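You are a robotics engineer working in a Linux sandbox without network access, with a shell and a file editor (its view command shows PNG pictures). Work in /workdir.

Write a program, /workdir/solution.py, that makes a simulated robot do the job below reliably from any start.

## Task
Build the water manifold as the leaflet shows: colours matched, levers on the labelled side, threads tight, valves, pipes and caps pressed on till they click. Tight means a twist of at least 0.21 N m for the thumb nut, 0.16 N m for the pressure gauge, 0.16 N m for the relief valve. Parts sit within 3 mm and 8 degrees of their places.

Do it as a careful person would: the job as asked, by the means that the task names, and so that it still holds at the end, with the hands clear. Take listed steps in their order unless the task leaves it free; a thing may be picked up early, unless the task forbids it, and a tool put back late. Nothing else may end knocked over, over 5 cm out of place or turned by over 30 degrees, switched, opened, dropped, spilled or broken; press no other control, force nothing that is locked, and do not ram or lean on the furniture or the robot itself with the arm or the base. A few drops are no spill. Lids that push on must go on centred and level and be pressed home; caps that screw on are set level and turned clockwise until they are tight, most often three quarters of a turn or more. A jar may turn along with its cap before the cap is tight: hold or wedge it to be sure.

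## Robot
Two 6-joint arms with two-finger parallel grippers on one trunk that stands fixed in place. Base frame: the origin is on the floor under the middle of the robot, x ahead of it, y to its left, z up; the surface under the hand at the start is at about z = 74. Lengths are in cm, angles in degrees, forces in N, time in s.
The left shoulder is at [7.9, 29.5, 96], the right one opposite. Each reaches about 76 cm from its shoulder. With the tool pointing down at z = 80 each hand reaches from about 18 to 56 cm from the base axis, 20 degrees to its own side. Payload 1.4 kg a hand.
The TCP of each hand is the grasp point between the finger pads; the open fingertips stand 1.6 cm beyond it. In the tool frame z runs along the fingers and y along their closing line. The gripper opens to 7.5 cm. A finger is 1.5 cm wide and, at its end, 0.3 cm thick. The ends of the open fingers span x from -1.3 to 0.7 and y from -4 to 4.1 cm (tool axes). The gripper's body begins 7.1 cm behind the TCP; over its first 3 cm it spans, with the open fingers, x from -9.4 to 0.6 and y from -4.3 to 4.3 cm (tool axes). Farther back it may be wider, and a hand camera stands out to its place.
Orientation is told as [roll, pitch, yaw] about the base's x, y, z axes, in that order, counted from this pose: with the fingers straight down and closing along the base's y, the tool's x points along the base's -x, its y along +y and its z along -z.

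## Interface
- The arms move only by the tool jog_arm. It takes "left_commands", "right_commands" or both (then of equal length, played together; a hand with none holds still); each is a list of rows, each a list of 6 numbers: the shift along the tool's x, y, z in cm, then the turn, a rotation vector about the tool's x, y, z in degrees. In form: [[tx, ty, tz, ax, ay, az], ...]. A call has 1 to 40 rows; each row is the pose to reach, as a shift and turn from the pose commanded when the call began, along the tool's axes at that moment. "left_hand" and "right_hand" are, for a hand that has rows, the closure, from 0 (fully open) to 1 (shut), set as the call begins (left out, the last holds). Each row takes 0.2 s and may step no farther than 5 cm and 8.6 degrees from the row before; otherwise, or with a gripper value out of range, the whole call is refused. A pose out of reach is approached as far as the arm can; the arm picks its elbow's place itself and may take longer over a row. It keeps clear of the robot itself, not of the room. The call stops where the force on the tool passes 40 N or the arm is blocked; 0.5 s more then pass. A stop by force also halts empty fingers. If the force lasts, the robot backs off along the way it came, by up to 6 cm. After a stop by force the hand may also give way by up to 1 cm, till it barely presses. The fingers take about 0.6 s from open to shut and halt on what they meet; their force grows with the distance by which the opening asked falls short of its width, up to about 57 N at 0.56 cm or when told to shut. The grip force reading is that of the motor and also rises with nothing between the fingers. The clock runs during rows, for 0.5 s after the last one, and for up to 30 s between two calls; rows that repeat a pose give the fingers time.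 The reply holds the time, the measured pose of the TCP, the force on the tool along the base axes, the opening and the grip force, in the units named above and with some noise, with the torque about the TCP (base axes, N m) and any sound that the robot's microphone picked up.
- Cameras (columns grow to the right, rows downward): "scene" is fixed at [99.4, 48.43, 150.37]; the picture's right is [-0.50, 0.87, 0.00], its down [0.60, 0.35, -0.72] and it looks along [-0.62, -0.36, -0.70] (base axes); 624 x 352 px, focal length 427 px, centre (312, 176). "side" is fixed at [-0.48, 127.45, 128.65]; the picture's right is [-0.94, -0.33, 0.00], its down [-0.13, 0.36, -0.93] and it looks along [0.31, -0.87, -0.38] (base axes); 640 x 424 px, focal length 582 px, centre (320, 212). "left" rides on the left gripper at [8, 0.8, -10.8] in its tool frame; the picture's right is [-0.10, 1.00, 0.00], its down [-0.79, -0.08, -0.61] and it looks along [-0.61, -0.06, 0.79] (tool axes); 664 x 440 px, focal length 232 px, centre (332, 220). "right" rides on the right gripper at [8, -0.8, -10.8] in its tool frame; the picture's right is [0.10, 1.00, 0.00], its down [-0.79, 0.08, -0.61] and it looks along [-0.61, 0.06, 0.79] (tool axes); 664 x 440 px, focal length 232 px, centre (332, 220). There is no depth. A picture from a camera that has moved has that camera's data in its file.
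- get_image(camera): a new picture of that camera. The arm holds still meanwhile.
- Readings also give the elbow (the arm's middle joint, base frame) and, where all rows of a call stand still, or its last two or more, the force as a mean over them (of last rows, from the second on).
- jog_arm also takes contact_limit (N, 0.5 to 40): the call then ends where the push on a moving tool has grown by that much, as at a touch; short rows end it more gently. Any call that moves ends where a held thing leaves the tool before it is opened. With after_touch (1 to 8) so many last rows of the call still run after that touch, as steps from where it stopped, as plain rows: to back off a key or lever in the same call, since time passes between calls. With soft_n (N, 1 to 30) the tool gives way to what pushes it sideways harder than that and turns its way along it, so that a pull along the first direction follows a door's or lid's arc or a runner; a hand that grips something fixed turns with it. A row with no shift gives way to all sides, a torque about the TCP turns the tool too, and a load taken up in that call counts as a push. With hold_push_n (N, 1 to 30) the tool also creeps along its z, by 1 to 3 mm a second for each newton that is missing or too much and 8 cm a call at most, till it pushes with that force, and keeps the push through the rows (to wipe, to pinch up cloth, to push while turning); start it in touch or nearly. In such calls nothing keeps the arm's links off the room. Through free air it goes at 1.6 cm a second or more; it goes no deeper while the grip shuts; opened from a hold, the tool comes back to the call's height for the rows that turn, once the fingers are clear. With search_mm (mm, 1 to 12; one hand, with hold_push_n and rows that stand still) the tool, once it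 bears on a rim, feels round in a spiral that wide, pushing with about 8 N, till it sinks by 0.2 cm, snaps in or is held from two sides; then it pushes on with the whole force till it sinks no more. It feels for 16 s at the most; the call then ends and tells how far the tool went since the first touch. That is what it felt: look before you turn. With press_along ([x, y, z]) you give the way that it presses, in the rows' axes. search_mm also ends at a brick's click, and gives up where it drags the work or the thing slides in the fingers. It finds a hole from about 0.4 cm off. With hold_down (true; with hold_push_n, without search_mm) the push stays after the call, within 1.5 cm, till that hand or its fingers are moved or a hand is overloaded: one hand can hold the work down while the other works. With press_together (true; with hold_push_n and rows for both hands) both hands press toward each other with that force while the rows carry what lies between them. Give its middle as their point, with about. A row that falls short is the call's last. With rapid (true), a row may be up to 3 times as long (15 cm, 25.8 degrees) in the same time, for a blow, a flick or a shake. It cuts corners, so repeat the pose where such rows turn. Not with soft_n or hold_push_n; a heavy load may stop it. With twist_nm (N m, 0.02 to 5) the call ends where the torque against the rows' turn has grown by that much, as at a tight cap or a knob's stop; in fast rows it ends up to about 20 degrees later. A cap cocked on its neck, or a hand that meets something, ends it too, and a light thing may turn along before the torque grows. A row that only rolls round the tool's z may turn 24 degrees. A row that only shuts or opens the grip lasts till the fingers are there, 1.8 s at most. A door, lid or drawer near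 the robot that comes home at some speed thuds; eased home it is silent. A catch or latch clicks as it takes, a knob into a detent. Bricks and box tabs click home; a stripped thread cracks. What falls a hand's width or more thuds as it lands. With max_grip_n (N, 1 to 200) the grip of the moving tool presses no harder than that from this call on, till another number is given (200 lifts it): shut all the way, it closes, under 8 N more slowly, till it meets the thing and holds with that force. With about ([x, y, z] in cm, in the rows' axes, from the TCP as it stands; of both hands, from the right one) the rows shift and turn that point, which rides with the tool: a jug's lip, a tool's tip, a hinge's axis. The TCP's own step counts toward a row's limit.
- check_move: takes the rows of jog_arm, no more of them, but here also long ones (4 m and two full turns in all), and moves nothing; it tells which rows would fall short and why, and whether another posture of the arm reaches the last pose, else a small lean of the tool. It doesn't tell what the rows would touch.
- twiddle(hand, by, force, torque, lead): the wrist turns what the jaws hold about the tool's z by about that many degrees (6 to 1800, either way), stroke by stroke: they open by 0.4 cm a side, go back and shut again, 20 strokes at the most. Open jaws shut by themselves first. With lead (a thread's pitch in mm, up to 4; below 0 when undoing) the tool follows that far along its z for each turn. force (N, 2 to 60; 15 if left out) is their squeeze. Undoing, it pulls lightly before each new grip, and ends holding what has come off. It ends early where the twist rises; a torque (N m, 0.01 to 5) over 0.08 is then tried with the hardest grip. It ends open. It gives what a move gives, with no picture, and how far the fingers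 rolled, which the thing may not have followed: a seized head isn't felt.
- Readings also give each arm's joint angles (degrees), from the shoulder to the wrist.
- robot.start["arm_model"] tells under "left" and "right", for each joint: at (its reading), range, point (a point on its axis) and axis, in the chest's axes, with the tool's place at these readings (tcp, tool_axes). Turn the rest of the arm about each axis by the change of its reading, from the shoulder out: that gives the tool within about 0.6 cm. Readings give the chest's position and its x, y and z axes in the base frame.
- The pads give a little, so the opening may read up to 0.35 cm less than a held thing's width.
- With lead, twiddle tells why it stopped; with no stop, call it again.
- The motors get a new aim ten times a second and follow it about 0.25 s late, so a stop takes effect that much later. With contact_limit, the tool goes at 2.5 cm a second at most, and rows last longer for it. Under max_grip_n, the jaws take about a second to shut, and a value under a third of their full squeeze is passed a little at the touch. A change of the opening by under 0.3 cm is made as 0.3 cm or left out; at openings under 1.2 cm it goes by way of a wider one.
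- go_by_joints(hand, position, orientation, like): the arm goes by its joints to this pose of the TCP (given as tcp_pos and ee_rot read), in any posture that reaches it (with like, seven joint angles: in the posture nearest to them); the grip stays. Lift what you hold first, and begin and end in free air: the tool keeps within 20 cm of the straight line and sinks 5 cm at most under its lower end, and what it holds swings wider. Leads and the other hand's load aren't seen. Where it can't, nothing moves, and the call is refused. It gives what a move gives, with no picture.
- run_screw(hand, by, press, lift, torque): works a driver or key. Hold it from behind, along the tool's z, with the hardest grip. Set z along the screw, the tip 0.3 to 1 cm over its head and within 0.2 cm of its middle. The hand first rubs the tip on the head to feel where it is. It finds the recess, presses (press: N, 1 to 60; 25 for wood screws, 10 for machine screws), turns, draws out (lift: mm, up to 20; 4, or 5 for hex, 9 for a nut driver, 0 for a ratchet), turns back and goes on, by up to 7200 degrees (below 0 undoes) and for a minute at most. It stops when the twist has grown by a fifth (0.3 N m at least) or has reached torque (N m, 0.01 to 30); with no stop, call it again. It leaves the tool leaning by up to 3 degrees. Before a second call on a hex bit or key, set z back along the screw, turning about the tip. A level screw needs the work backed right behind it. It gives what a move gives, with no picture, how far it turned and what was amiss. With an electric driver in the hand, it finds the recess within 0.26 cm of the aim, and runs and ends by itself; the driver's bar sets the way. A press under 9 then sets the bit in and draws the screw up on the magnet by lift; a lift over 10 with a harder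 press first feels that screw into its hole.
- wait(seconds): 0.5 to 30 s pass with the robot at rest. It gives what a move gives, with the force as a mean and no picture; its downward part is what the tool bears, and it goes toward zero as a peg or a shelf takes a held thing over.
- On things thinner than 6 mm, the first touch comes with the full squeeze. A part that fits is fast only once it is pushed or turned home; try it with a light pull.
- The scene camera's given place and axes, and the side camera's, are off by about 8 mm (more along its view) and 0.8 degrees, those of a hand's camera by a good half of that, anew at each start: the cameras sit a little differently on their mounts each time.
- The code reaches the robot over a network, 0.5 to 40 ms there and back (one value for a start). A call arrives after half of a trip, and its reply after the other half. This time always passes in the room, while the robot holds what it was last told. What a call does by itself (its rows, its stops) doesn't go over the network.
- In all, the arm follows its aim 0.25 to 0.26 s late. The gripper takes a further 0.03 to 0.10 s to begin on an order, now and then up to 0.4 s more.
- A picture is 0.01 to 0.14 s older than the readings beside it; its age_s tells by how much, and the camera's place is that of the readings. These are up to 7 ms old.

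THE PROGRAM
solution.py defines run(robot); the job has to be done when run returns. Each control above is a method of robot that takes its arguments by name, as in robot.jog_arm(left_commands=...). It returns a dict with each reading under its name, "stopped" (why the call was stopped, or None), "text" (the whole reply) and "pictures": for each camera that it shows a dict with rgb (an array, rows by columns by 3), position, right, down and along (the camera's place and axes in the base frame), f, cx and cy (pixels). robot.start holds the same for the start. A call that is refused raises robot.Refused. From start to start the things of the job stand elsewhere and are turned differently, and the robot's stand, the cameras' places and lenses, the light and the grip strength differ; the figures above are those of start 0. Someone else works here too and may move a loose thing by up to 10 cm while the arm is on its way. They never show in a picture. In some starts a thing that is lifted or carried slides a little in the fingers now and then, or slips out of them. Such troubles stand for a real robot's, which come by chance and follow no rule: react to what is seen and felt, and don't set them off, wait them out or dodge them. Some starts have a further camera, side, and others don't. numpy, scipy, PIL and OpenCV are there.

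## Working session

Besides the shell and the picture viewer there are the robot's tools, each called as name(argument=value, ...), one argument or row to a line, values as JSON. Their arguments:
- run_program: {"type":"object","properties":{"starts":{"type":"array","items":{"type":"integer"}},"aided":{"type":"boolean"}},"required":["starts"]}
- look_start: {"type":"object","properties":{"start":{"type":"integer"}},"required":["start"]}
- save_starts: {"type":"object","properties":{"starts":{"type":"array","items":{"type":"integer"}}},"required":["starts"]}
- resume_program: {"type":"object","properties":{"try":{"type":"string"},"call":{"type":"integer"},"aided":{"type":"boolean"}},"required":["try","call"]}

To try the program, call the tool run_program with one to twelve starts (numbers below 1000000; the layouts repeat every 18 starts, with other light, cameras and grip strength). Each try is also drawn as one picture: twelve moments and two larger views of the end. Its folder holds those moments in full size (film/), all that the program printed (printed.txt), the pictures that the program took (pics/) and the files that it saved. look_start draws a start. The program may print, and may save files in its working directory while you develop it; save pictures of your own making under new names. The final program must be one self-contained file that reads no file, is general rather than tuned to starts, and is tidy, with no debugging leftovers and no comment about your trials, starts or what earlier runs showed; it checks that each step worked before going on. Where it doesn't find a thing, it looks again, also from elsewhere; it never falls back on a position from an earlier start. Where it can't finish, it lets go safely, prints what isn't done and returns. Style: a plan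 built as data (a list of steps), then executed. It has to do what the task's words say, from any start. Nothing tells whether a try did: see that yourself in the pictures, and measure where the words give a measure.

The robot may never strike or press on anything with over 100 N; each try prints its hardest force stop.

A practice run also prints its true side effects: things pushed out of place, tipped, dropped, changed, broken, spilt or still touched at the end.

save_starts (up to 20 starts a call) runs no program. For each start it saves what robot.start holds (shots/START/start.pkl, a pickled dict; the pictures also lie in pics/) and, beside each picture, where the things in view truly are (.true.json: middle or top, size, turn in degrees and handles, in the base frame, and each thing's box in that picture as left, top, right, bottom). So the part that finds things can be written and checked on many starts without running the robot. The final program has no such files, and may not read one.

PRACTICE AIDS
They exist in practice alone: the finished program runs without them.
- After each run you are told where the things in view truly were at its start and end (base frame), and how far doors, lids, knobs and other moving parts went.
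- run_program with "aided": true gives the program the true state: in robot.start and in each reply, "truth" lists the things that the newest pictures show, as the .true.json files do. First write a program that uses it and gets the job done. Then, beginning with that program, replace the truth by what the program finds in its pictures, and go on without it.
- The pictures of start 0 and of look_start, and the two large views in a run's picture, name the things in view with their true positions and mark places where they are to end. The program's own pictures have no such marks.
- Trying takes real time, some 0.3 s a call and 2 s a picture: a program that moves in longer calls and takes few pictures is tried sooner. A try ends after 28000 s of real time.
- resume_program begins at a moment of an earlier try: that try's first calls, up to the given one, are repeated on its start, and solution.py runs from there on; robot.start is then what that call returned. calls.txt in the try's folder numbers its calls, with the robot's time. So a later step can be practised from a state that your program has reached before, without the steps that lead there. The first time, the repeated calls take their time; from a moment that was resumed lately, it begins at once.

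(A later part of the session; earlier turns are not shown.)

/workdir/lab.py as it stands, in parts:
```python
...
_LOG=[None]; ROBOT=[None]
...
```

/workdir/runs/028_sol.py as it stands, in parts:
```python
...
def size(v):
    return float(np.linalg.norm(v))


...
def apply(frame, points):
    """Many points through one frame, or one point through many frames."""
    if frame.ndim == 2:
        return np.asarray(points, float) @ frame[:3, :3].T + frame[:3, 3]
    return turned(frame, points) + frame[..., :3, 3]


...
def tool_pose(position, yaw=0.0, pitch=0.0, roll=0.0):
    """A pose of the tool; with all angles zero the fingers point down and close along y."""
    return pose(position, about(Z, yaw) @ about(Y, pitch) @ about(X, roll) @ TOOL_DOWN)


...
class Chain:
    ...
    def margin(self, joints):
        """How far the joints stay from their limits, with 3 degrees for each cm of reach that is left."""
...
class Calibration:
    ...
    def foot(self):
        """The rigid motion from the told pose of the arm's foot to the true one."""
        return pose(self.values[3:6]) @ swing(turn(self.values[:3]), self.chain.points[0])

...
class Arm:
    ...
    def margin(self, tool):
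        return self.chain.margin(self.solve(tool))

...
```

View /workdir/tmp/a.png

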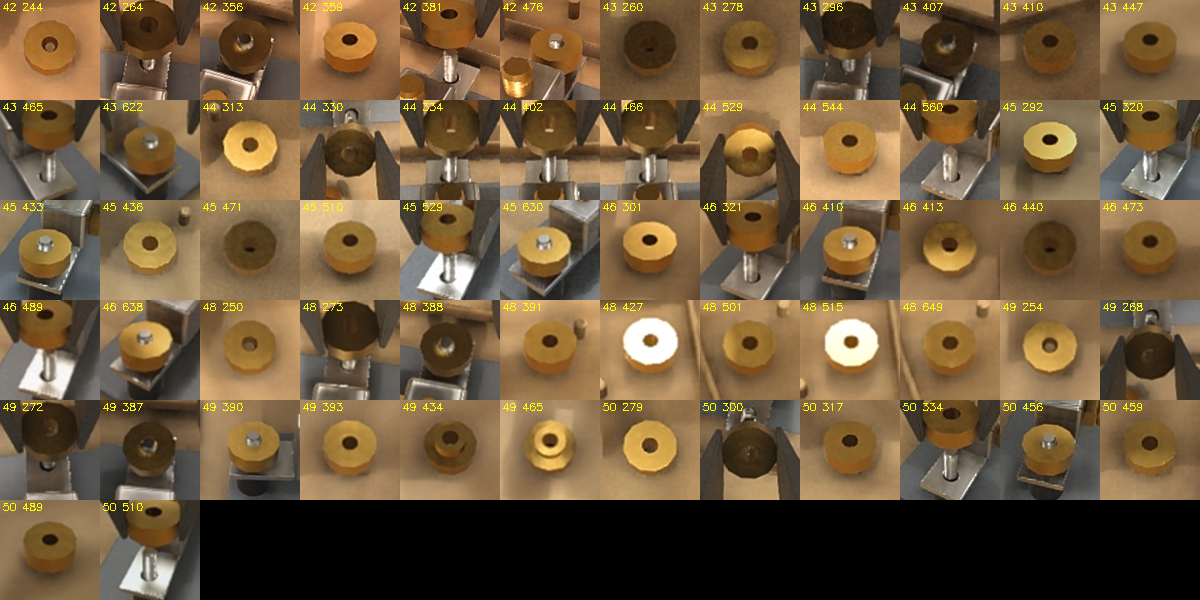

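```bash
cd /workdir; cat tmp/p2.py; cat tmp/p4.py; cat > tmp/q.py <<'E'
from tmp.gap import *
lab._LOG[0]=open('/dev/null','w')
job=at('runs/028_start43',99999); arm=job.arms[0]; foot=apply(arm.calibration.foot,arm.chain.points[0]); print(foot, job.scene.plate[:3,3])
for z in (75.7,77.5,80.7):
  out=[]
  for pitch in (0,-15,-25,-35,-40,-45,-50):
    for yaw in (0,):
        rs=np.arange(35,75,.25); T=tool_pose(np.c_[foot[0]+rs,0*rs+foot[1],0*rs+z],yaw*DEG,pitch*DEG); m=arm.margin(T)
        out.append((pitch,[rs[m>k*DEG].max() for k in (3.5,1.0)],round((apply(T[0],LOWEST[:,:3])[:,2]-LOWEST[:,3]).min()-74,1)))
  print(z,out)
for p in job.scene.parts:
    if not p.mounted: print(p.kind.name,p.centre,p.frame[:3,2],[round(size((p.centre-apply(a.calibration.foot,a.chain.points[0]))[:2]),1) for a in job.arms])
E
./py tmp/q.py | sed 's/np.float64//g; s/[()]//g; s/  */ /g'
```

```text
from lab import *
import glob,lab
def sim(run,verbose=False):
    cks=sorted(int(f.split('_')[-1][:-4]) for f in glob.glob(run+'/ck_*.pkl'))
    lab.ROBOT[0]=None; lab._LOG[0]=sys.stdout; job=load(f'{run}/ck_{cks[0]}.pkl')[1]; sc=job.scene; job.labels=list(LABELLED); G=inverse(sc.trunk)
    for p in sc.parts:
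        if p.kind in VALVES.values() and p.frame[2,2]<.5 and p.frame[2,0]<0:
            r=p.kind.rests[1 if p.frame[2,1]>0 else 2]; R=about(Z,math.atan2(p.frame[1,2],p.frame[0,2])-math.atan2(r[1,2],r[0,2]))@r[:3,:3]
            p.frame=pose(p.centre-R@p.kind.middle,R)
    print(run[-11:],apply(G,sc.plate[:3,3])[:2],[k.name for k in sc.missing()]); T=time.process_time(); hops=0
    for step in PLAN:
        for f in step*2:
            if f.name in job.done: continue
            k=job.kind_for(f); place=job.place_for(f); goal=sc.plate@place
            ps=[p for p in sc.parts if p.kind is k and not p.mounted]
            if not ps: p=Part(k,goal); sc.parts.append(p); out=None
            else:
                p=min(ps,key=lambda p:size(p.centre-goal[:3,3])); out=[]; t=time.process_time(); up=('up' if p.frame[2,2]>.9 else 'ly')+str(apply(G,p.centre)[:2].round())
                try:
                    for hop in range(5):
                        c=plan_carry(job.arms,sc,p,goal,f.joint,[]); out.append(carry_text(c)); p.frame=c.end; hops+=1
                        if c.final: break
                    else: out.append('LOOP')
                except Trouble as e: out.append('FAIL')
                if verbose or len(out)>1 or 'FAIL' in out or abs(lean(c.end@c.grasp.frame))>35: print('  ',f.name,up,' | '.join(out),round(time.process_time()-t))
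                if 'FAIL' in out and not job.shunned.get(f.name): job.shunned[f.name]=1; continue
            p.frame,p.mounted=goal,True; job.parts[f.name]=p; job.done.add(f.name)
    print('   hops',hops,'cpu',round(time.process_time()-T),'rss',rss())
if __name__=='__main__':
    for a in sys.argv[1:]:
        for r in sorted(glob.glob('/workdir/runs/'+a)): sim(r)
from lab import *
import lab,glob,collections
def first(run):
    cks=sorted(int(f.split('_')[-1][:-4]) for f in glob.glob(run+'/ck_*.pkl')); return load(f'{run}/ck_{cks[0]}.pkl')[1]
def why(job,p):
    sc=job.scene; kind=p.kind
    print(kind.name,'rel',apply(inverse(sc.plate),p.centre),'zrow',p.frame[2,:3], 'rests',[r[2,:3] for r in kind.rests])
    things={'table':[],'trunk':[(TRUNK,sc.trunk)],'leaflet':sc.leaflet,**{f'tray{k}':[(TRAY,f)] for k,f in sc.trays.items()},**{f'pegs{k}':[(PEGS[k],f)] for k,f in sc.trays.items()},**{q.kind.name:[q.body] for q in sc.parts if q is not p}}
    things={k:Obstacles(v) for k,v in things.items()}; C=collections.Counter()
    for arm in job.arms:
        for g in grasps_of(kind):
            tools=stances(kind,p.frame)@g.frame; c=reach_costs(arm,tools,[0,5])
            for t in tools[np.isfinite(c)]:
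                r={k:round(room(arm,t,min(g.span+.8,OPEN),o,5.),2) for k,o in things.items()}
                C[(arm.side,g.width,tuple(k for k,v in r.items() if v<.08) if max(r.values())>0 else 'all')]+=1
    print('  ',dict(C))
if __name__=='__main__':
  lab._LOG[0]=sys.stdout
  for k in STOCK:
    C=collections.defaultdict(list)
    for g in grasps_of(k): C[g.width].append(round(np.degrees(np.arccos(-g.frame[2,2].clip(-1,1)))*np.sign(g.frame[2,0])))
    if 'red' in k.name or 'valve' not in k.name and 'pipe' not in k.name or k is RELIEF: print(k.name,{w:(len(v),sorted(set(map(int,v)))) for w,v in C.items()})
  for run in ['026_start37','026_start39']:
    job=first('runs/'+run)
    for p in job.scene.parts:
        if p.frame[2,2]<.9 and ('valve' in p.kind.name or 'pipe' in p.kind.name): why(job,p)
[ 6.69 30.06 91.8 ] [49.41 13.48 74. ]
75.7 [0, [47.5, 48.5], 0.1, -15, [54.0, 54.75], -0.0, -25, [58.25, 59.0], -0.0, -35, [62.25, 63.0], 0.0, -40, [64.25, 65.0], 0.0, -45, [66.0, 66.75], 0.1, -50, [67.75, 68.5], -0.5]
77.5 [0, [47.5, 48.25], 1.9, -15, [53.75, 54.5], 1.8, -25, [58.0, 58.75], 1.8, -35, [62.25, 63.0], 1.8, -40, [64.25, 65.0], 1.8, -45, [66.0, 66.75], 1.9, -50, [67.75, 68.5], 1.3]
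80.7 [0, [47.0, 47.75], 5.1, -15, [53.25, 54.0], 5.0, -25, [57.5, 58.5], 5.0, -35, [61.75, 62.75], 5.0, -40, [63.75, 64.75], 5.0, -45, [65.75, 66.75], 5.1, -50, [67.5, 68.5], 4.5]
red pipe [ 58.85 -37.03 74.89] [0.21 0.98 0.03] [85.0, 53.0]
white lever valve [64.2 41.66 75.29] [0.9 0.43 0. ] [58.7, 92.7]
white pipe [ 53.44 -10.78 77.84] [0. 0. 1.] [62.1, 51.2]
blue pipe [ 53.44 -16.37 77.79] [-0. 0. 1.] [65.9, 49.3]
green pipe [ 53.49 -22.01 78.04] [0. 0. 1.] [70.0, 48.0]
test cap [ 51.76 -37.56 74.91] [-0. -0. 1.] [81.3, 46.0]
test cap [ 46.02 -10.72 75.36] [-0. -0. 1.] [56.7, 44.5]
test cap [ 46.2 -21.87 75.27] [-0. 0. 1.] [65.2, 40.9]
green lever valve [62.44 52.61 75.15] [ 1. -0.03 -0. ] [60.1, 100.4]
red lever valve [38.83 12.1 75.12] [-1. -0.01 0. ] [36.8, 53.7]
test cap [25.04 0.14 75.1 ] [0. 0. 1.] [35.1, 36.1]
```

```bash
cd /workdir && ls && wc -l src/*.py && cat build.sh && cat lab.py
```

```text
__pycache__
ba.py
ba2.py
build.sh
colours.py
data.py
dev.py
ed.py
em.py
em2.py
geo.py
kin.py
lab.py
lagdata.py
lg
pics
py
rec.py
recal.py
resume.txt
runs
shots
show.py
sol.py
solution.py
src
start0
tmp
zs.py
   131 src/10_geometry.py
    69 src/20_solids.py
   167 src/25_parts.py
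    33 src/27_colours.py
   227 src/30_vision.py
   230 src/35_detect.py
   144 src/40_arm.py
   100 src/45_scene.py
   235 src/50_motion.py
   238 src/60_world.py
   222 src/70_plan.py
   282 src/80_skills.py
   175 src/85_joints.py
   257 src/90_job.py
  2510 total
#!/bin/bash
cd /workdir; cat src/*.py > sol.py; python3 -m py_compile sol.py
"""dev harness: logging, checkpoints, fake robot for offline planning"""
import sys,os,pickle,time,traceback
sys.path.insert(0,'/workdir')
import sol,rec
from sol import *
np.set_printoptions(precision=2,suppress=True,linewidth=190)
BYNAME={k.name:k for k in STOCK}
_LOG=[None]; ROBOT=[None]
def log(*a):
    if _LOG[0] is None: _LOG[0]=open('dbg.txt','a')
    print(f'[{ROBOT[0].n if ROBOT[0] else 0}]',*a,file=_LOG[0],flush=True)
class P(pickle.Pickler):
    def persistent_id(s,o):
        if isinstance(o,Kind): return ('kind',o.name)
        if isinstance(o,(rec.Rec,Replay)): return ('robot',)
class U(pickle.Unpickler):
    def persistent_load(s,p): return BYNAME[p[1]] if p[0]=='kind' else ROBOT[0]
def save(obj,name): P(open(name,'wb')).dump(obj)
def load(name): return U(open(name,'rb')).load()
def checkpoint(state,tag=''):
    save((ROBOT[0].n,state),f'ck_{ROBOT[0].n}.pkl'); log('checkpoint',tag)
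def begin(robot):
    """wraps the robot; gives the saved state when resumed"""
    ROBOT[0]=rec.Rec(robot)
    if robot.start['time']>0:
        n,state=load(open('/workdir/resume.txt').read().strip()); ROBOT[0].n=n
        return ROBOT[0],state
    return ROBOT[0],None
class Fake:
    """a robot that stands still, for offline planning"""
    def __init__(s,start=0): s.start=pickle.load(open(f'/workdir/shots/{start}/start.pkl','rb'))
    def wait(s,**k): return s.start
    def get_image(s,camera): return s.start
def tw(a,b):
    d=twist_between(a,b); return np.r_[d[:3]/DEG,d[3:]]
def debug(shot,bodies,p,tag='',half=4.5):
    import show,cv2
    if ROBOT[0] is None: return
    im=np.hstack([show.zoom(shot,[],p,half,300),show.zoom(shot,bodies,p,half,300)])
    cv2.putText(im,tag,(50,14),0,.5,(0,255,255),1); cv2.imwrite(f'z_{ROBOT[0].n:04d}.png',im[:,:,::-1])
LAST={}; FORCE={}; PLATE0=[None]
def heard(r): return ' '.join(l for l in r['text'].split('\n') if l.startswith('heard'))
def log_force(arm,F,r):
    FORCE[arm.side]=F; LAST[0]=r
    if ROBOT[0] and (r.get('stopped') and 'twist' not in r['stopped'] or heard(r) and 'snap' not in heard(r)): log('   !!',arm.side,r.get('stopped'),heard(r),F)
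def force(arm): return 'F'+str(FORCE[arm.side].round(0))
def truth(arm,kind=None):
    """true places of things of the held kind that are near the tool, from the plate's middle"""
    kind=kind or (arm.held and arm.held.kind); T=LAST[0].get('truth') or []
    for t in T:
        if 'plate' in t['name']: PLATE0[0]=np.array([*t['centre'][:2],74])
    if not kind or PLATE0[0] is None: return ''
    c=[t for t in T if t['name']==kind.name and size(np.array(t['centre'])-arm.told[:3,3])<12]
    if not c: return ''
    t=min(c,key=lambda t:size(np.array(t['centre'])-arm.told[:3,3]))
    return 'T(%.1f %.1f %.1f t%d y%d)'%(*(np.array(t['centre'])-PLATE0[0])[:2],t['foot_top_z'][0]-74,t['tilt'],t['yaw'])
def log_plan(costs,hops,n):
    if hops>1: log('  plan failed: start',np.isfinite(costs[0]).sum((1,2)),'goal',np.isfinite(costs[1]).sum((1,2)),'stops',len(costs)-2,'checked',n)
def lean(T): return round(np.degrees(np.arccos(-T[2,2].clip(-1,1)))*np.sign(T[2,0]))
def carry_text(c): return f"{c.arm.side[0]} w{c.grasp.width} {lean(c.start@c.grasp.frame)}>{lean(c.end@c.grasp.frame)}"+(' SHOVE' if c.shove else '')+('' if c.final else f" stop{c.end[:2,3].round()}{'u' if c.end[2,2]>.9 else ''}")
def log_carry(fitting,part,c): log(' carry',part.kind.name,part.centre,round(part.frame[2,2],2),carry_text(c))
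T0=time.time()
def rss():
    import resource; return resource.getrusage(resource.RUSAGE_SELF).ru_maxrss//1024
def log_step(job,fitting):
    if ROBOT[0]: checkpoint(job,f'== {fitting.name} real {time.time()-T0:.0f} cpu {time.process_time():.0f} sim {LAST[0]["time"] if LAST else 0} rss {rss()}')
def log_trouble(fitting,t): log('TROUBLE',fitting and fitting.name,t,'' if isinstance(t,Trouble) else traceback.format_exc())
def log_survey(job,shots):
    log('survey',len(shots),'missing',[k.name for k in job.scene.missing()],'trays',{k:tw(job.scene.plate,v)[2:5] for k,v in job.scene.trays.items()})
for _n in 'log tw debug heard log_force force truth log_plan log_carry log_step log_trouble log_survey'.split(): setattr(sol,_n,globals()[_n])
def replay_shot(run,n,arm):
    """the Shot that arm.look() gave at call n of a recorded run"""
    import dev
    for m,cam,p,last in dev.shots(run):
        if m==n:
            p=dict(p); p['rgb']=dev.rgb(p)
            class R:
                def wait(s,**k): return last
                def get_image(s,camera): return {'pictures':{camera:p}}
            arm.robot=R(); arm.joints=None; sh=arm.look(); return sh,p.get('truth')
def main(robot,steps=None,only=None):
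    """like sol.run, but resumable"""
    robot,job=begin(robot)
    try:
        try:
            if job is None: job=Job(robot); job.prepare(); checkpoint(job,f'prepared real {time.time()-T0:.0f} cpu {time.process_time():.0f}')
            for step in PLAN[:steps]: job.do([f for f in step if only is None or f.name in only])
        except Trouble as t: log('GIVING UP',t)
        job.finish(); checkpoint(job,f'end real {time.time()-T0:.0f} cpu {time.process_time():.0f} done {len(job.done)}')
    except Exception: log('CRASH',traceback.format_exc())
class Replay:
    """feeds a recorded run's replies back, from call n on"""
    class Refused(Exception): pass
    def __init__(s,run,n=0):
        import dev
        s.L={x[0]:x for x in rec.load(run)}; s.n=n; s.pics={(m,c):p for m,c,p,l in dev.shots(run)}
        s.start=s.L[0][3]
    def __getattr__(s,name):
        if name.startswith('__'): raise AttributeError(name)
        def call(**kw):
            import dev
            s.n+=1; n,nm,k,r=s.L[s.n]; assert nm==name,(n,nm,name)
            if name=='get_image': r=dict(r); c=kw['camera']; p=dict(s.pics[n,c]); p['rgb']=dev.rgb(p); r['pictures']={c:p}
            return r
        return call
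def offline(run,ck=None):
    """a Job (or None) wired to a replay of a run; logs go to stdout"""
    run=run if '/' in run else __import__('glob').glob('/workdir/runs/'+run)[0]
    ROBOT[0]=Replay(run,ck or 0); _LOG[0]=sys.stdout; os.makedirs('/workdir/tmp/off',exist_ok=True); run=os.path.abspath(run)
    job=load(f'{run}/ck_{ck}.pkl')[1] if ck else None
    os.chdir('/workdir/tmp/off'); os.system('rm -f z_*.png'); return job
```

```bash
cd /workdir && cat src/10_geometry.py src/20_solids.py src/25_parts.py
```

```text
"""Builds the water manifold with both arms.

Lengths are in cm, angles in radians unless a name says otherwise, poses are 4 x 4 matrices.
Each arm is calibrated against the mounting plate with its own hand camera; parts are found
and measured by fitting simple solid models to the pictures. The job itself is the list PLAN.
"""
import copy
import functools
import itertools
import math
from dataclasses import dataclass

import cv2
import numpy as np
from scipy import ndimage
from scipy.optimize import linear_sum_assignment
from scipy.spatial import ConvexHull
from scipy.spatial.transform import Rotation

X, Y, Z = np.eye(3)
DEG = math.pi / 180
TABLE = 74.0
TOOL_DOWN = np.diag([-1.0, 1.0, -1.0])
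CROSS = np.cross(np.eye(3)[:, None], np.eye(3)).swapaxes(1, 2)


class Trouble(Exception):
    """A step did not work out."""


# ---------------------------------------------------------------- geometry

def unit(v):
    return v / (np.linalg.norm(v, axis=-1, keepdims=True) + 1e-12)


def size(v):
    return float(np.linalg.norm(v))


def dot(a, b):
    return (a * b).sum(-1)


def turn(rotvec):
    """The rotation matrices of one rotation vector or of an array of them."""
    rotvec = np.asarray(rotvec, float)
    angle = np.linalg.norm(rotvec, axis=-1)[..., None, None]
    skew = np.tensordot(unit(rotvec), CROSS, 1)
    return np.eye(3) + np.sin(angle) * skew + (1 - np.cos(angle)) * skew @ skew


def about(axis, angles):
    return turn(np.asarray(angles, float)[..., None] * axis)


def rotvec_of(rotation):
    return Rotation.from_matrix(rotation).as_rotvec()


def wrap(angle):
    return (angle + math.pi) % (2 * math.pi) - math.pi


def angle_about(axis, a, b):
    return np.arctan2(dot(axis, np.cross(a, b)), dot(a, b) - dot(a, axis) * dot(b, axis))


def angle_between(a, b):
    return np.arctan2(np.linalg.norm(np.cross(a, b), axis=-1), dot(a, b))


def pose(position=(0, 0, 0), rotation=np.eye(3)):
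    result = np.zeros(np.broadcast_shapes(np.shape(position)[:-1], rotation.shape[:-2]) + (4, 4))
    result[..., :3, :3], result[..., :3, 3], result[..., 3, 3] = rotation, position, 1
    return result


def turned(rotation, vector):
    return (rotation[..., :3, :3] @ np.asarray(vector, float)[..., None])[..., 0]


def inverse(frame):
    back = frame[..., :3, :3].swapaxes(-1, -2)
    return pose(-turned(back, frame[..., :3, 3]), back)


def apply(frame, points):
    """Many points through one frame, or one point through many frames."""
    if frame.ndim == 2:
        return np.asarray(points, float) @ frame[:3, :3].T + frame[:3, 3]
    return turned(frame, points) + frame[..., :3, 3]


def swing(rotation, pivot):
    """The rigid motion that turns about a point."""
    return pose(pivot - turned(rotation, pivot), rotation)


def shifted(frame, shift):
    return pose(shift) @ frame


def nudged(frame, twist):
    """The frame turned about its own origin by twist[:3] and shifted by twist[3:], in outer axes."""
    return pose(frame[:3, 3] + twist[..., 3:], turn(twist[..., :3]) @ frame[:3, :3])


def twist_between(start, end):
    return np.r_[rotvec_of(end[:3, :3] @ start[:3, :3].T), end[:3, 3] - start[:3, 3]]


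def heading(frame):
    return math.atan2(frame[1, 0], frame[0, 0])


def leaning(tool):
    """How far the fingers point away from straight down."""
    return np.arccos(-tool[..., 2, 2].clip(-1, 1))


def tool_pose(position, yaw=0.0, pitch=0.0, roll=0.0):
    """A pose of the tool; with all angles zero the fingers point down and close along y."""
    return pose(position, about(Z, yaw) @ about(Y, pitch) @ about(X, roll) @ TOOL_DOWN)


def combinations(*ranges):
    """Every combination of the ranges' values, as one flat array for each range."""
    return [values.ravel() for values in np.meshgrid(*ranges, indexing="ij")]


# ---------------------------------------------------------------- solid models

COLOURS = 12
WOOD, BRASS, BLACK, RED, GREEN, BLUE, WHITE, GREY, BRIGHT, COPPER, YELLOW, SHINY = range(COLOURS)


class Solid:
    """A convex piece of a thing, in the thing's own axes."""

    def __init__(self, corners, colour):
        hull = ConvexHull(corners)
        self.corners, self.faces = hull.points[hull.vertices], hull.points[hull.simplices]
        self.planes = np.unique(hull.equations.round(6), axis=0)
        self.centre = self.corners.mean(0)
        self.reach = np.linalg.norm(self.corners - self.centre, axis=1).max()
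        self.colour = colour

    def entry(self, origin, rays):
        """How far along each ray it enters the solid; infinite where it misses."""
        slope = rays @ self.planes[:, :3].T
        with np.errstate(divide="ignore", invalid="ignore"):
            meets = -(self.planes[:, :3] @ origin + self.planes[:, 3]) / slope
        near = np.where(slope < 0, meets, -np.inf).max(1)
        far = np.where(slope > 0, meets, np.inf).min(1)
        return np.where((near < far) & (near > 0), near, np.inf)

    def distance(self, points):
        """A lower bound of the distance to the solid, below zero inside."""
        return (points @ self.planes[:, :3].T + self.planes[:, 3]).max(1)

    def skin(self, spacing):
        """Points that cover the surface, the corners first."""
        points = [self.corners]
        for face in self.faces:
            count = int(2 * np.ptp(face, axis=0).max() / spacing) + 1
            a, b = combinations(range(count + 1), range(count + 1))
            points.append(np.c_[a, b, count - a - b][a + b <= count] @ face / count)
        points = np.vstack(points)
        return points[np.unique(np.floor(points / spacing), axis=0, return_index=True)[1]]


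def lathe(colour, *rings, sides=24, phase=0.0, at=None):
    """A solid of revolution about z from (diameter, height) rings; few sides give a prism."""
    angles = phase + np.arange(sides) * 2 * math.pi / sides
    grow = 2 / (1 + math.cos(math.pi / sides)) if sides > 8 else 1.0
    corners = np.vstack([np.c_[np.cos(angles) * grow * d / 2, np.sin(angles) * grow * d / 2, np.full(sides, z)]
                         for d, z in rings])
    return Solid(corners if at is None else apply(at, corners), colour)


def box(colour, xs, ys, zs):
    return Solid([(x, y, z) for x in xs for y in ys for z in zs], colour)


def cast(bodies, origin, rays):
    """Distance and colour of what each ray meets first among (solids, pose) pairs."""
    depth, colour = np.full(len(rays), np.inf), np.full(len(rays), WOOD)
    for solids, frame in bodies:
        start, local = apply(inverse(frame), origin), rays @ frame[:3, :3]
        for solid in solids:
            towards = solid.centre - start
            near = np.flatnonzero(towards @ towards - (local @ towards) ** 2 < solid.reach ** 2)
            if len(near):
                meets = solid.entry(start, local[near])
                first = meets < depth[near]
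                depth[near[first]], colour[near[first]] = meets[first], solid.colour
    return depth, colour


# ---------------------------------------------------------------- the things of the job and the hand

@dataclass
class Grip:
    """A place at which the fingers may take a part: their tips pass it by the depth.

    Turns are directions of the closing line in degrees, and the offset moves the place along it.
    An endwise grip closes along the part's axis; its turns are the directions from which the fingers come.
    What stands out beside the place by no more than the bulge may come between the fingers.
    """
    height: float
    width: float
    depth: float
    turns: tuple = (0,)
    offset: float = 0.0
    cost: float = 0.0
    lean: int = 110
    endwise: bool = False
    bulge: float = 0.06


@dataclass(eq=False)
class Kind:
    """A sort of part. Its z axis points up once it is fitted, and its origin is the middle of its foot."""
    name: str
    solids: list
    grips: list = ()
    rests: list = ()
    keyed: bool = False

    def __post_init__(self):
        corners = np.vstack([solid.corners for solid in self.solids])
        self.height = corners[:, 2].max()
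        self.middle = Z * self.height / 2
        self.reach = np.linalg.norm(corners - self.middle, axis=1).max()
        self.skin = np.vstack([solid.skin(max(0.6, self.reach / 20)) for solid in self.solids])
        rotations = [about(Y, tilt * DEG) @ about(Z, spin * DEG) for tilt, spin in [(0, 0), *self.rests]]
        self.rests = [pose(-turned(rotation, self.middle) * [1, 1, 0] - Z * (corners @ rotation[2]).min(), rotation)
                      for rotation in rotations]
        self.faces = {}

    def face(self, direction):
        """Points that stand for the part as seen along a direction, with their colours, and points just around it."""
        key = tuple(np.round(direction * 8).astype(int))
        if key not in self.faces:
            along = unit(np.array(key, float))
            axes = np.linalg.svd(along[None])[2][1:]
            cell = min(math.sqrt(ConvexHull(self.skin @ axes.T).volume / 90), 0.6)
            ticks = cell * np.arange(-int(self.reach / cell) - 2, int(self.reach / cell) + 3)
            points = self.middle + np.c_[tuple(combinations(ticks, ticks))] @ axes
            eye = self.middle - 300 * along
            depth, colour = cast([(self.solids, np.eye(4))], eye, unit(points - eye))
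            hit = np.isfinite(depth)
            apart, (rows, columns) = ndimage.distance_transform_edt(~hit.reshape(len(ticks), -1), return_indices=True)
            ring, nearest = (apart.ravel() > 1) & (apart.ravel() <= 2), (rows * len(ticks) + columns).ravel()
            points = eye + unit(points - eye) * depth[nearest, None]
            inner, ring = hit & (colour != SHINY), np.flatnonzero(ring & (colour[nearest] != SHINY))[::2]
            points[inner] -= 0.08 * unit((points[inner] - self.middle) @ axes.T @ axes)
            self.faces[key] = (np.vstack([points[inner], points[ring]]), np.r_[colour[inner], colour[nearest[ring]]],
                               inner.sum(), inner.sum() * cell ** 2)
        return self.faces[key]


PLATE_LENGTH, PLATE_WIDTH, PLATE_TOP, STUD_TOP, STUD_SPAN = 33.5, 8.86, 0.8, 5.5, 15.21
TAB, BAR_TOP, PORT_TOP, STUB_TOP, STUB_SPAN = 0.42, 2.8, 4.3, 4.0, 11.28
PORTS = np.array([1.5, 0.5, -0.5, -1.5]) * 4.505
LABELLED = {"blue": BLUE, "red": RED, "white": WHITE, "green": GREEN}

PLATE = [box(GREY, (-PLATE_WIDTH / 2, PLATE_WIDTH / 2), (-PLATE_LENGTH / 2, PLATE_LENGTH / 2),
             (PLATE_TOP - 0.1, PLATE_TOP))]
STUDS = [lathe(SHINY, (0.78, PLATE_TOP), (0.78, STUD_TOP), sides=12, at=pose(Y * y)) for y in (STUD_SPAN, -STUD_SPAN)]
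INLET = pose((0, 11.3, 1.3), about(Y, -90 * DEG))

BAR = Kind("manifold bar", [
    box(SHINY, (-1.24, 1.24), (-12.85, 12.85), (0, BAR_TOP - 0.05)),
    box(BRIGHT, (-1.25, 1.25), (-12.86, 12.86), (BAR_TOP - 0.05, BAR_TOP)),
    box(SHINY, (-1.24, 1.24), (-16.59, 16.59), (0, TAB - 0.03)),
    *[box(BRIGHT, (-1.25, 1.25), (12.86 * k, 16.6 * k), (TAB - 0.03, TAB)) for k in (1, -1)],
    lathe(BRASS, (2.15, 1.25), (2.15, 2.1), sides=6, phase=30 * DEG, at=INLET),
    lathe(BRASS, (1.72, 2.1), (1.72, 3.68), (1.52, 3.78), at=INLET),
    *[lathe(BRASS, (1.08, BAR_TOP), (1.08, STUB_TOP - 0.08), (0.92, STUB_TOP), at=pose(Y * y))
      for y in (STUB_SPAN, -STUB_SPAN)],
    *[lathe(COPPER, (1.47, BAR_TOP), (1.47, PORT_TOP - 0.08), (1.31, PORT_TOP), at=pose(Y * y)) for y in PORTS]],
    [Grip(3.7, 5.97, 0.65, (0, 180), lean=30)], keyed=True)
SPACER = Kind("spacer sleeve", [lathe(BLACK, (2.17, 0), (2.17, 2.2))], [Grip(1.3, 2.17, 0.7)], [(90, 0)])
NUT = Kind("thumb nut", [lathe(BRASS, (2.76, 0.58), (2.76, 1.6), sides=12), lathe(BRASS, (1.6, 0), (1.6, 0.58))],
           [Grip(1.2, 2.72, 0.45, lean=40)], [(180, 0)])
GAUGE = Kind("pressure gauge", [
    lathe(BLACK, (4.25, 2.4), (4.55, 2.55), (4.55, 4.1), (4.35, 4.4), sides=32),
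    lathe(BRIGHT, (4.07, 4.3), (4.07, 4.42), sides=32),
    lathe(BRASS, (2.08, 0), (2.08, 2.4), sides=6)], [Grip(3.4, 4.55, 0.9)], [(180, 0), (60, 0)])
RELIEF = Kind("relief valve", [
    lathe(BRASS, (2.08, 0), (2.08, 1.5), sides=6),
    lathe(BRASS, (2.19, 1.5), (2.19, 3.8)),
    lathe(YELLOW, (2.75, 3.8), (2.75, 5.28), (2.16, 5.58))],
    [Grip(4.5, 2.75, 0.8), Grip(2.79, 5.58, 0.55, cost=2.0, endwise=True)], [(83.6, 0)])
CAP = Kind("test cap", [lathe(BLACK, (2.66, 0), (2.66, 1.84), (2.0, 2.2))], [Grip(1.1, 2.66, 0.65)],
           [(90, 0), (180, 0)])
VALVES = {name: Kind(f"{name} lever valve", [
    lathe(BRASS, (2.34, 0), (2.34, 5.0)),
    box(colour, (-2.25, -1.65), (-0.57, 0.57), (1.39, 4.5))],
    [Grip(3.8, 2.34, 0.9, (0, 180)), Grip(3.6, 3.42, 0.8, (90, 270), -0.54, 0.3),
     Grip(3.6, 3.49, 0.7, (74, 106, 254, 286), -0.57, 0.6),
     Grip(2.5, 5.0, 0.55, range(4, 360, 10), cost=1.5, endwise=True)], [(90, 106), (90, -106)], keyed=True)
    for name, colour in LABELLED.items()}
PIPES = {name: Kind(f"{name} pipe", [
    lathe(colour, (1.55, 0), (1.55, 5.0)),
    lathe(BRASS, (2.26, 5.0), (2.26, 5.55), sides=6),
    lathe(BRASS, (1.8, 5.55), (1.8, 6.8), (1.6, 6.9))],
    [Grip(6.25, 1.8, 0.5, bulge=0.25), Grip(3.2, 1.55, 0.45, cost=0.6), Grip(3.45, 6.9, 0.45, cost=2.5, endwise=True)],
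    [(88, 30)])
    for name, colour in LABELLED.items()}
STOCK = {BAR: 1, SPACER: 2, NUT: 2, GAUGE: 1, RELIEF: 1, CAP: 4,
         **{kind: 1 for kind in [*VALVES.values(), *PIPES.values()]}}

TRAY_LENGTH, TRAY_WIDTH, TRAY_FLOOR, TRAY_RIM = 28.0, 25.0, 0.4, 1.25
TRAY = [box(WOOD, (-14, 14), (-12.5, 12.5), (0, TRAY_FLOOR)),
        *[box(WOOD, (13.6 * k, 14 * k), (-12.5, 12.5), (0, TRAY_RIM)) for k in (1, -1)],
        *[box(WOOD, (-14, 14), (12.1 * k, 12.5 * k), (0, TRAY_RIM)) for k in (1, -1)]]
PEG_ROWS = {1: [(8.0, 2.83, 1.25), (8.0, 8.5, 1.25), (-0.9, 6.0, 0.7), (-8.5, 6.0, 0.7)],
            -1: [(8.5, 2.8, 1.0), (8.5, 8.4, 1.0), (-8.0, 5.1, 1.0)]}
PEGS = {side: [lathe(WOOD, (width, 0), (width, TRAY_RIM), sides=10, at=pose((x, y * k, 0)))
               for x, y, width in rows for k in (1, -1)] for side, rows in PEG_ROWS.items()}
BEAM_FRONT = 16.3
TRUNK = [box(BLACK, (-8, BEAM_FRONT), (-42.5, 42.5), (78, 85.9)), box(BLACK, (-8, 1), (-4, 4), (85, 150)),
         *[lathe(BLACK, (11, 85), (11, 102), sides=10, at=pose((6, y, 0))) for y in (30, -30)]]
LEAFLET_WIDTH, LEAFLET_HEIGHT, LEAFLET_SLOPE = 42.6, 27.0, 0.5
UNSEEN = [box(WOOD, (0, 90), (-80, 80), (TABLE, TABLE + 7))]

OPEN, FINGERTIP, PAD_MIDDLE = 7.5, 1.62, -0.25


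def finger(front, backs):
    """A finger's pieces from its tip on, given where its front edge is and where its back edge is at each cut."""
    cuts = list(zip((FINGERTIP, -1.12, -3.8, -5.2, -6.4), backs, (0.25, 0.75, 1.85, 2.5, 3.0), (0.25, 0.4, 0.8, 1.2, 1.5)))
    return [Solid([corner for z, back, front_y, back_y in pair
                   for corner in [(front, 0, z), (front, front_y, z), (back, 0, z), (back, back_y, z)]], BLACK)
            for pair in zip(cuts, cuts[1:])]


FINGER = finger(0.55, (-0.56, -2.98, -6.0, -9.4, -9.4))
FINGER_ROOM = finger(0.65, (-0.72, -4.0, -7.3, -9.4, -9.4))
PALM = [box(BLACK, (-9.4, 0.7), (-4.8, 4.8), (-9.0, -6.4))]
MIRROR = np.diag([1.0, -1.0, 1.0, 1.0])


def hand_bodies(width):
    """The fingers and the gripper's body in the tool's axes."""
    return [(FINGER, pose(Y * width / 2)), (FINGER, MIRROR @ pose(Y * width / 2)), (PALM, np.eye(4))]


def balls(points, radius):
    return np.c_[points, np.full(len(points), radius)]


FINGER_BALLS = np.vstack([balls(solid.skin(spacing), radius) for solid, spacing, radius
                          in zip(FINGER_ROOM, (0.45, 0.8, 1.2, 1.2), (0.0, 0.15, 0.3, 0.3))])
BODY_BALLS = np.vstack([balls(PALM[0].skin(1.6), 0.5), balls([(-4.4, 0, z) for z in (-11, -14, -17)], 3.8),
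                        balls([(x, 0, -11.7) for x in (0, 2, 4, 6)], 1.5), balls([(8.7, 0, -11.6)], 3.0)])


def hand_balls(width):
    """Balls that cover the hand, as rows of place and radius in the tool's axes."""
    finger = FINGER_BALLS + [0, width / 2, 0, 0]
    return np.vstack([finger, finger * [1, -1, 1, 1], BODY_BALLS])
```

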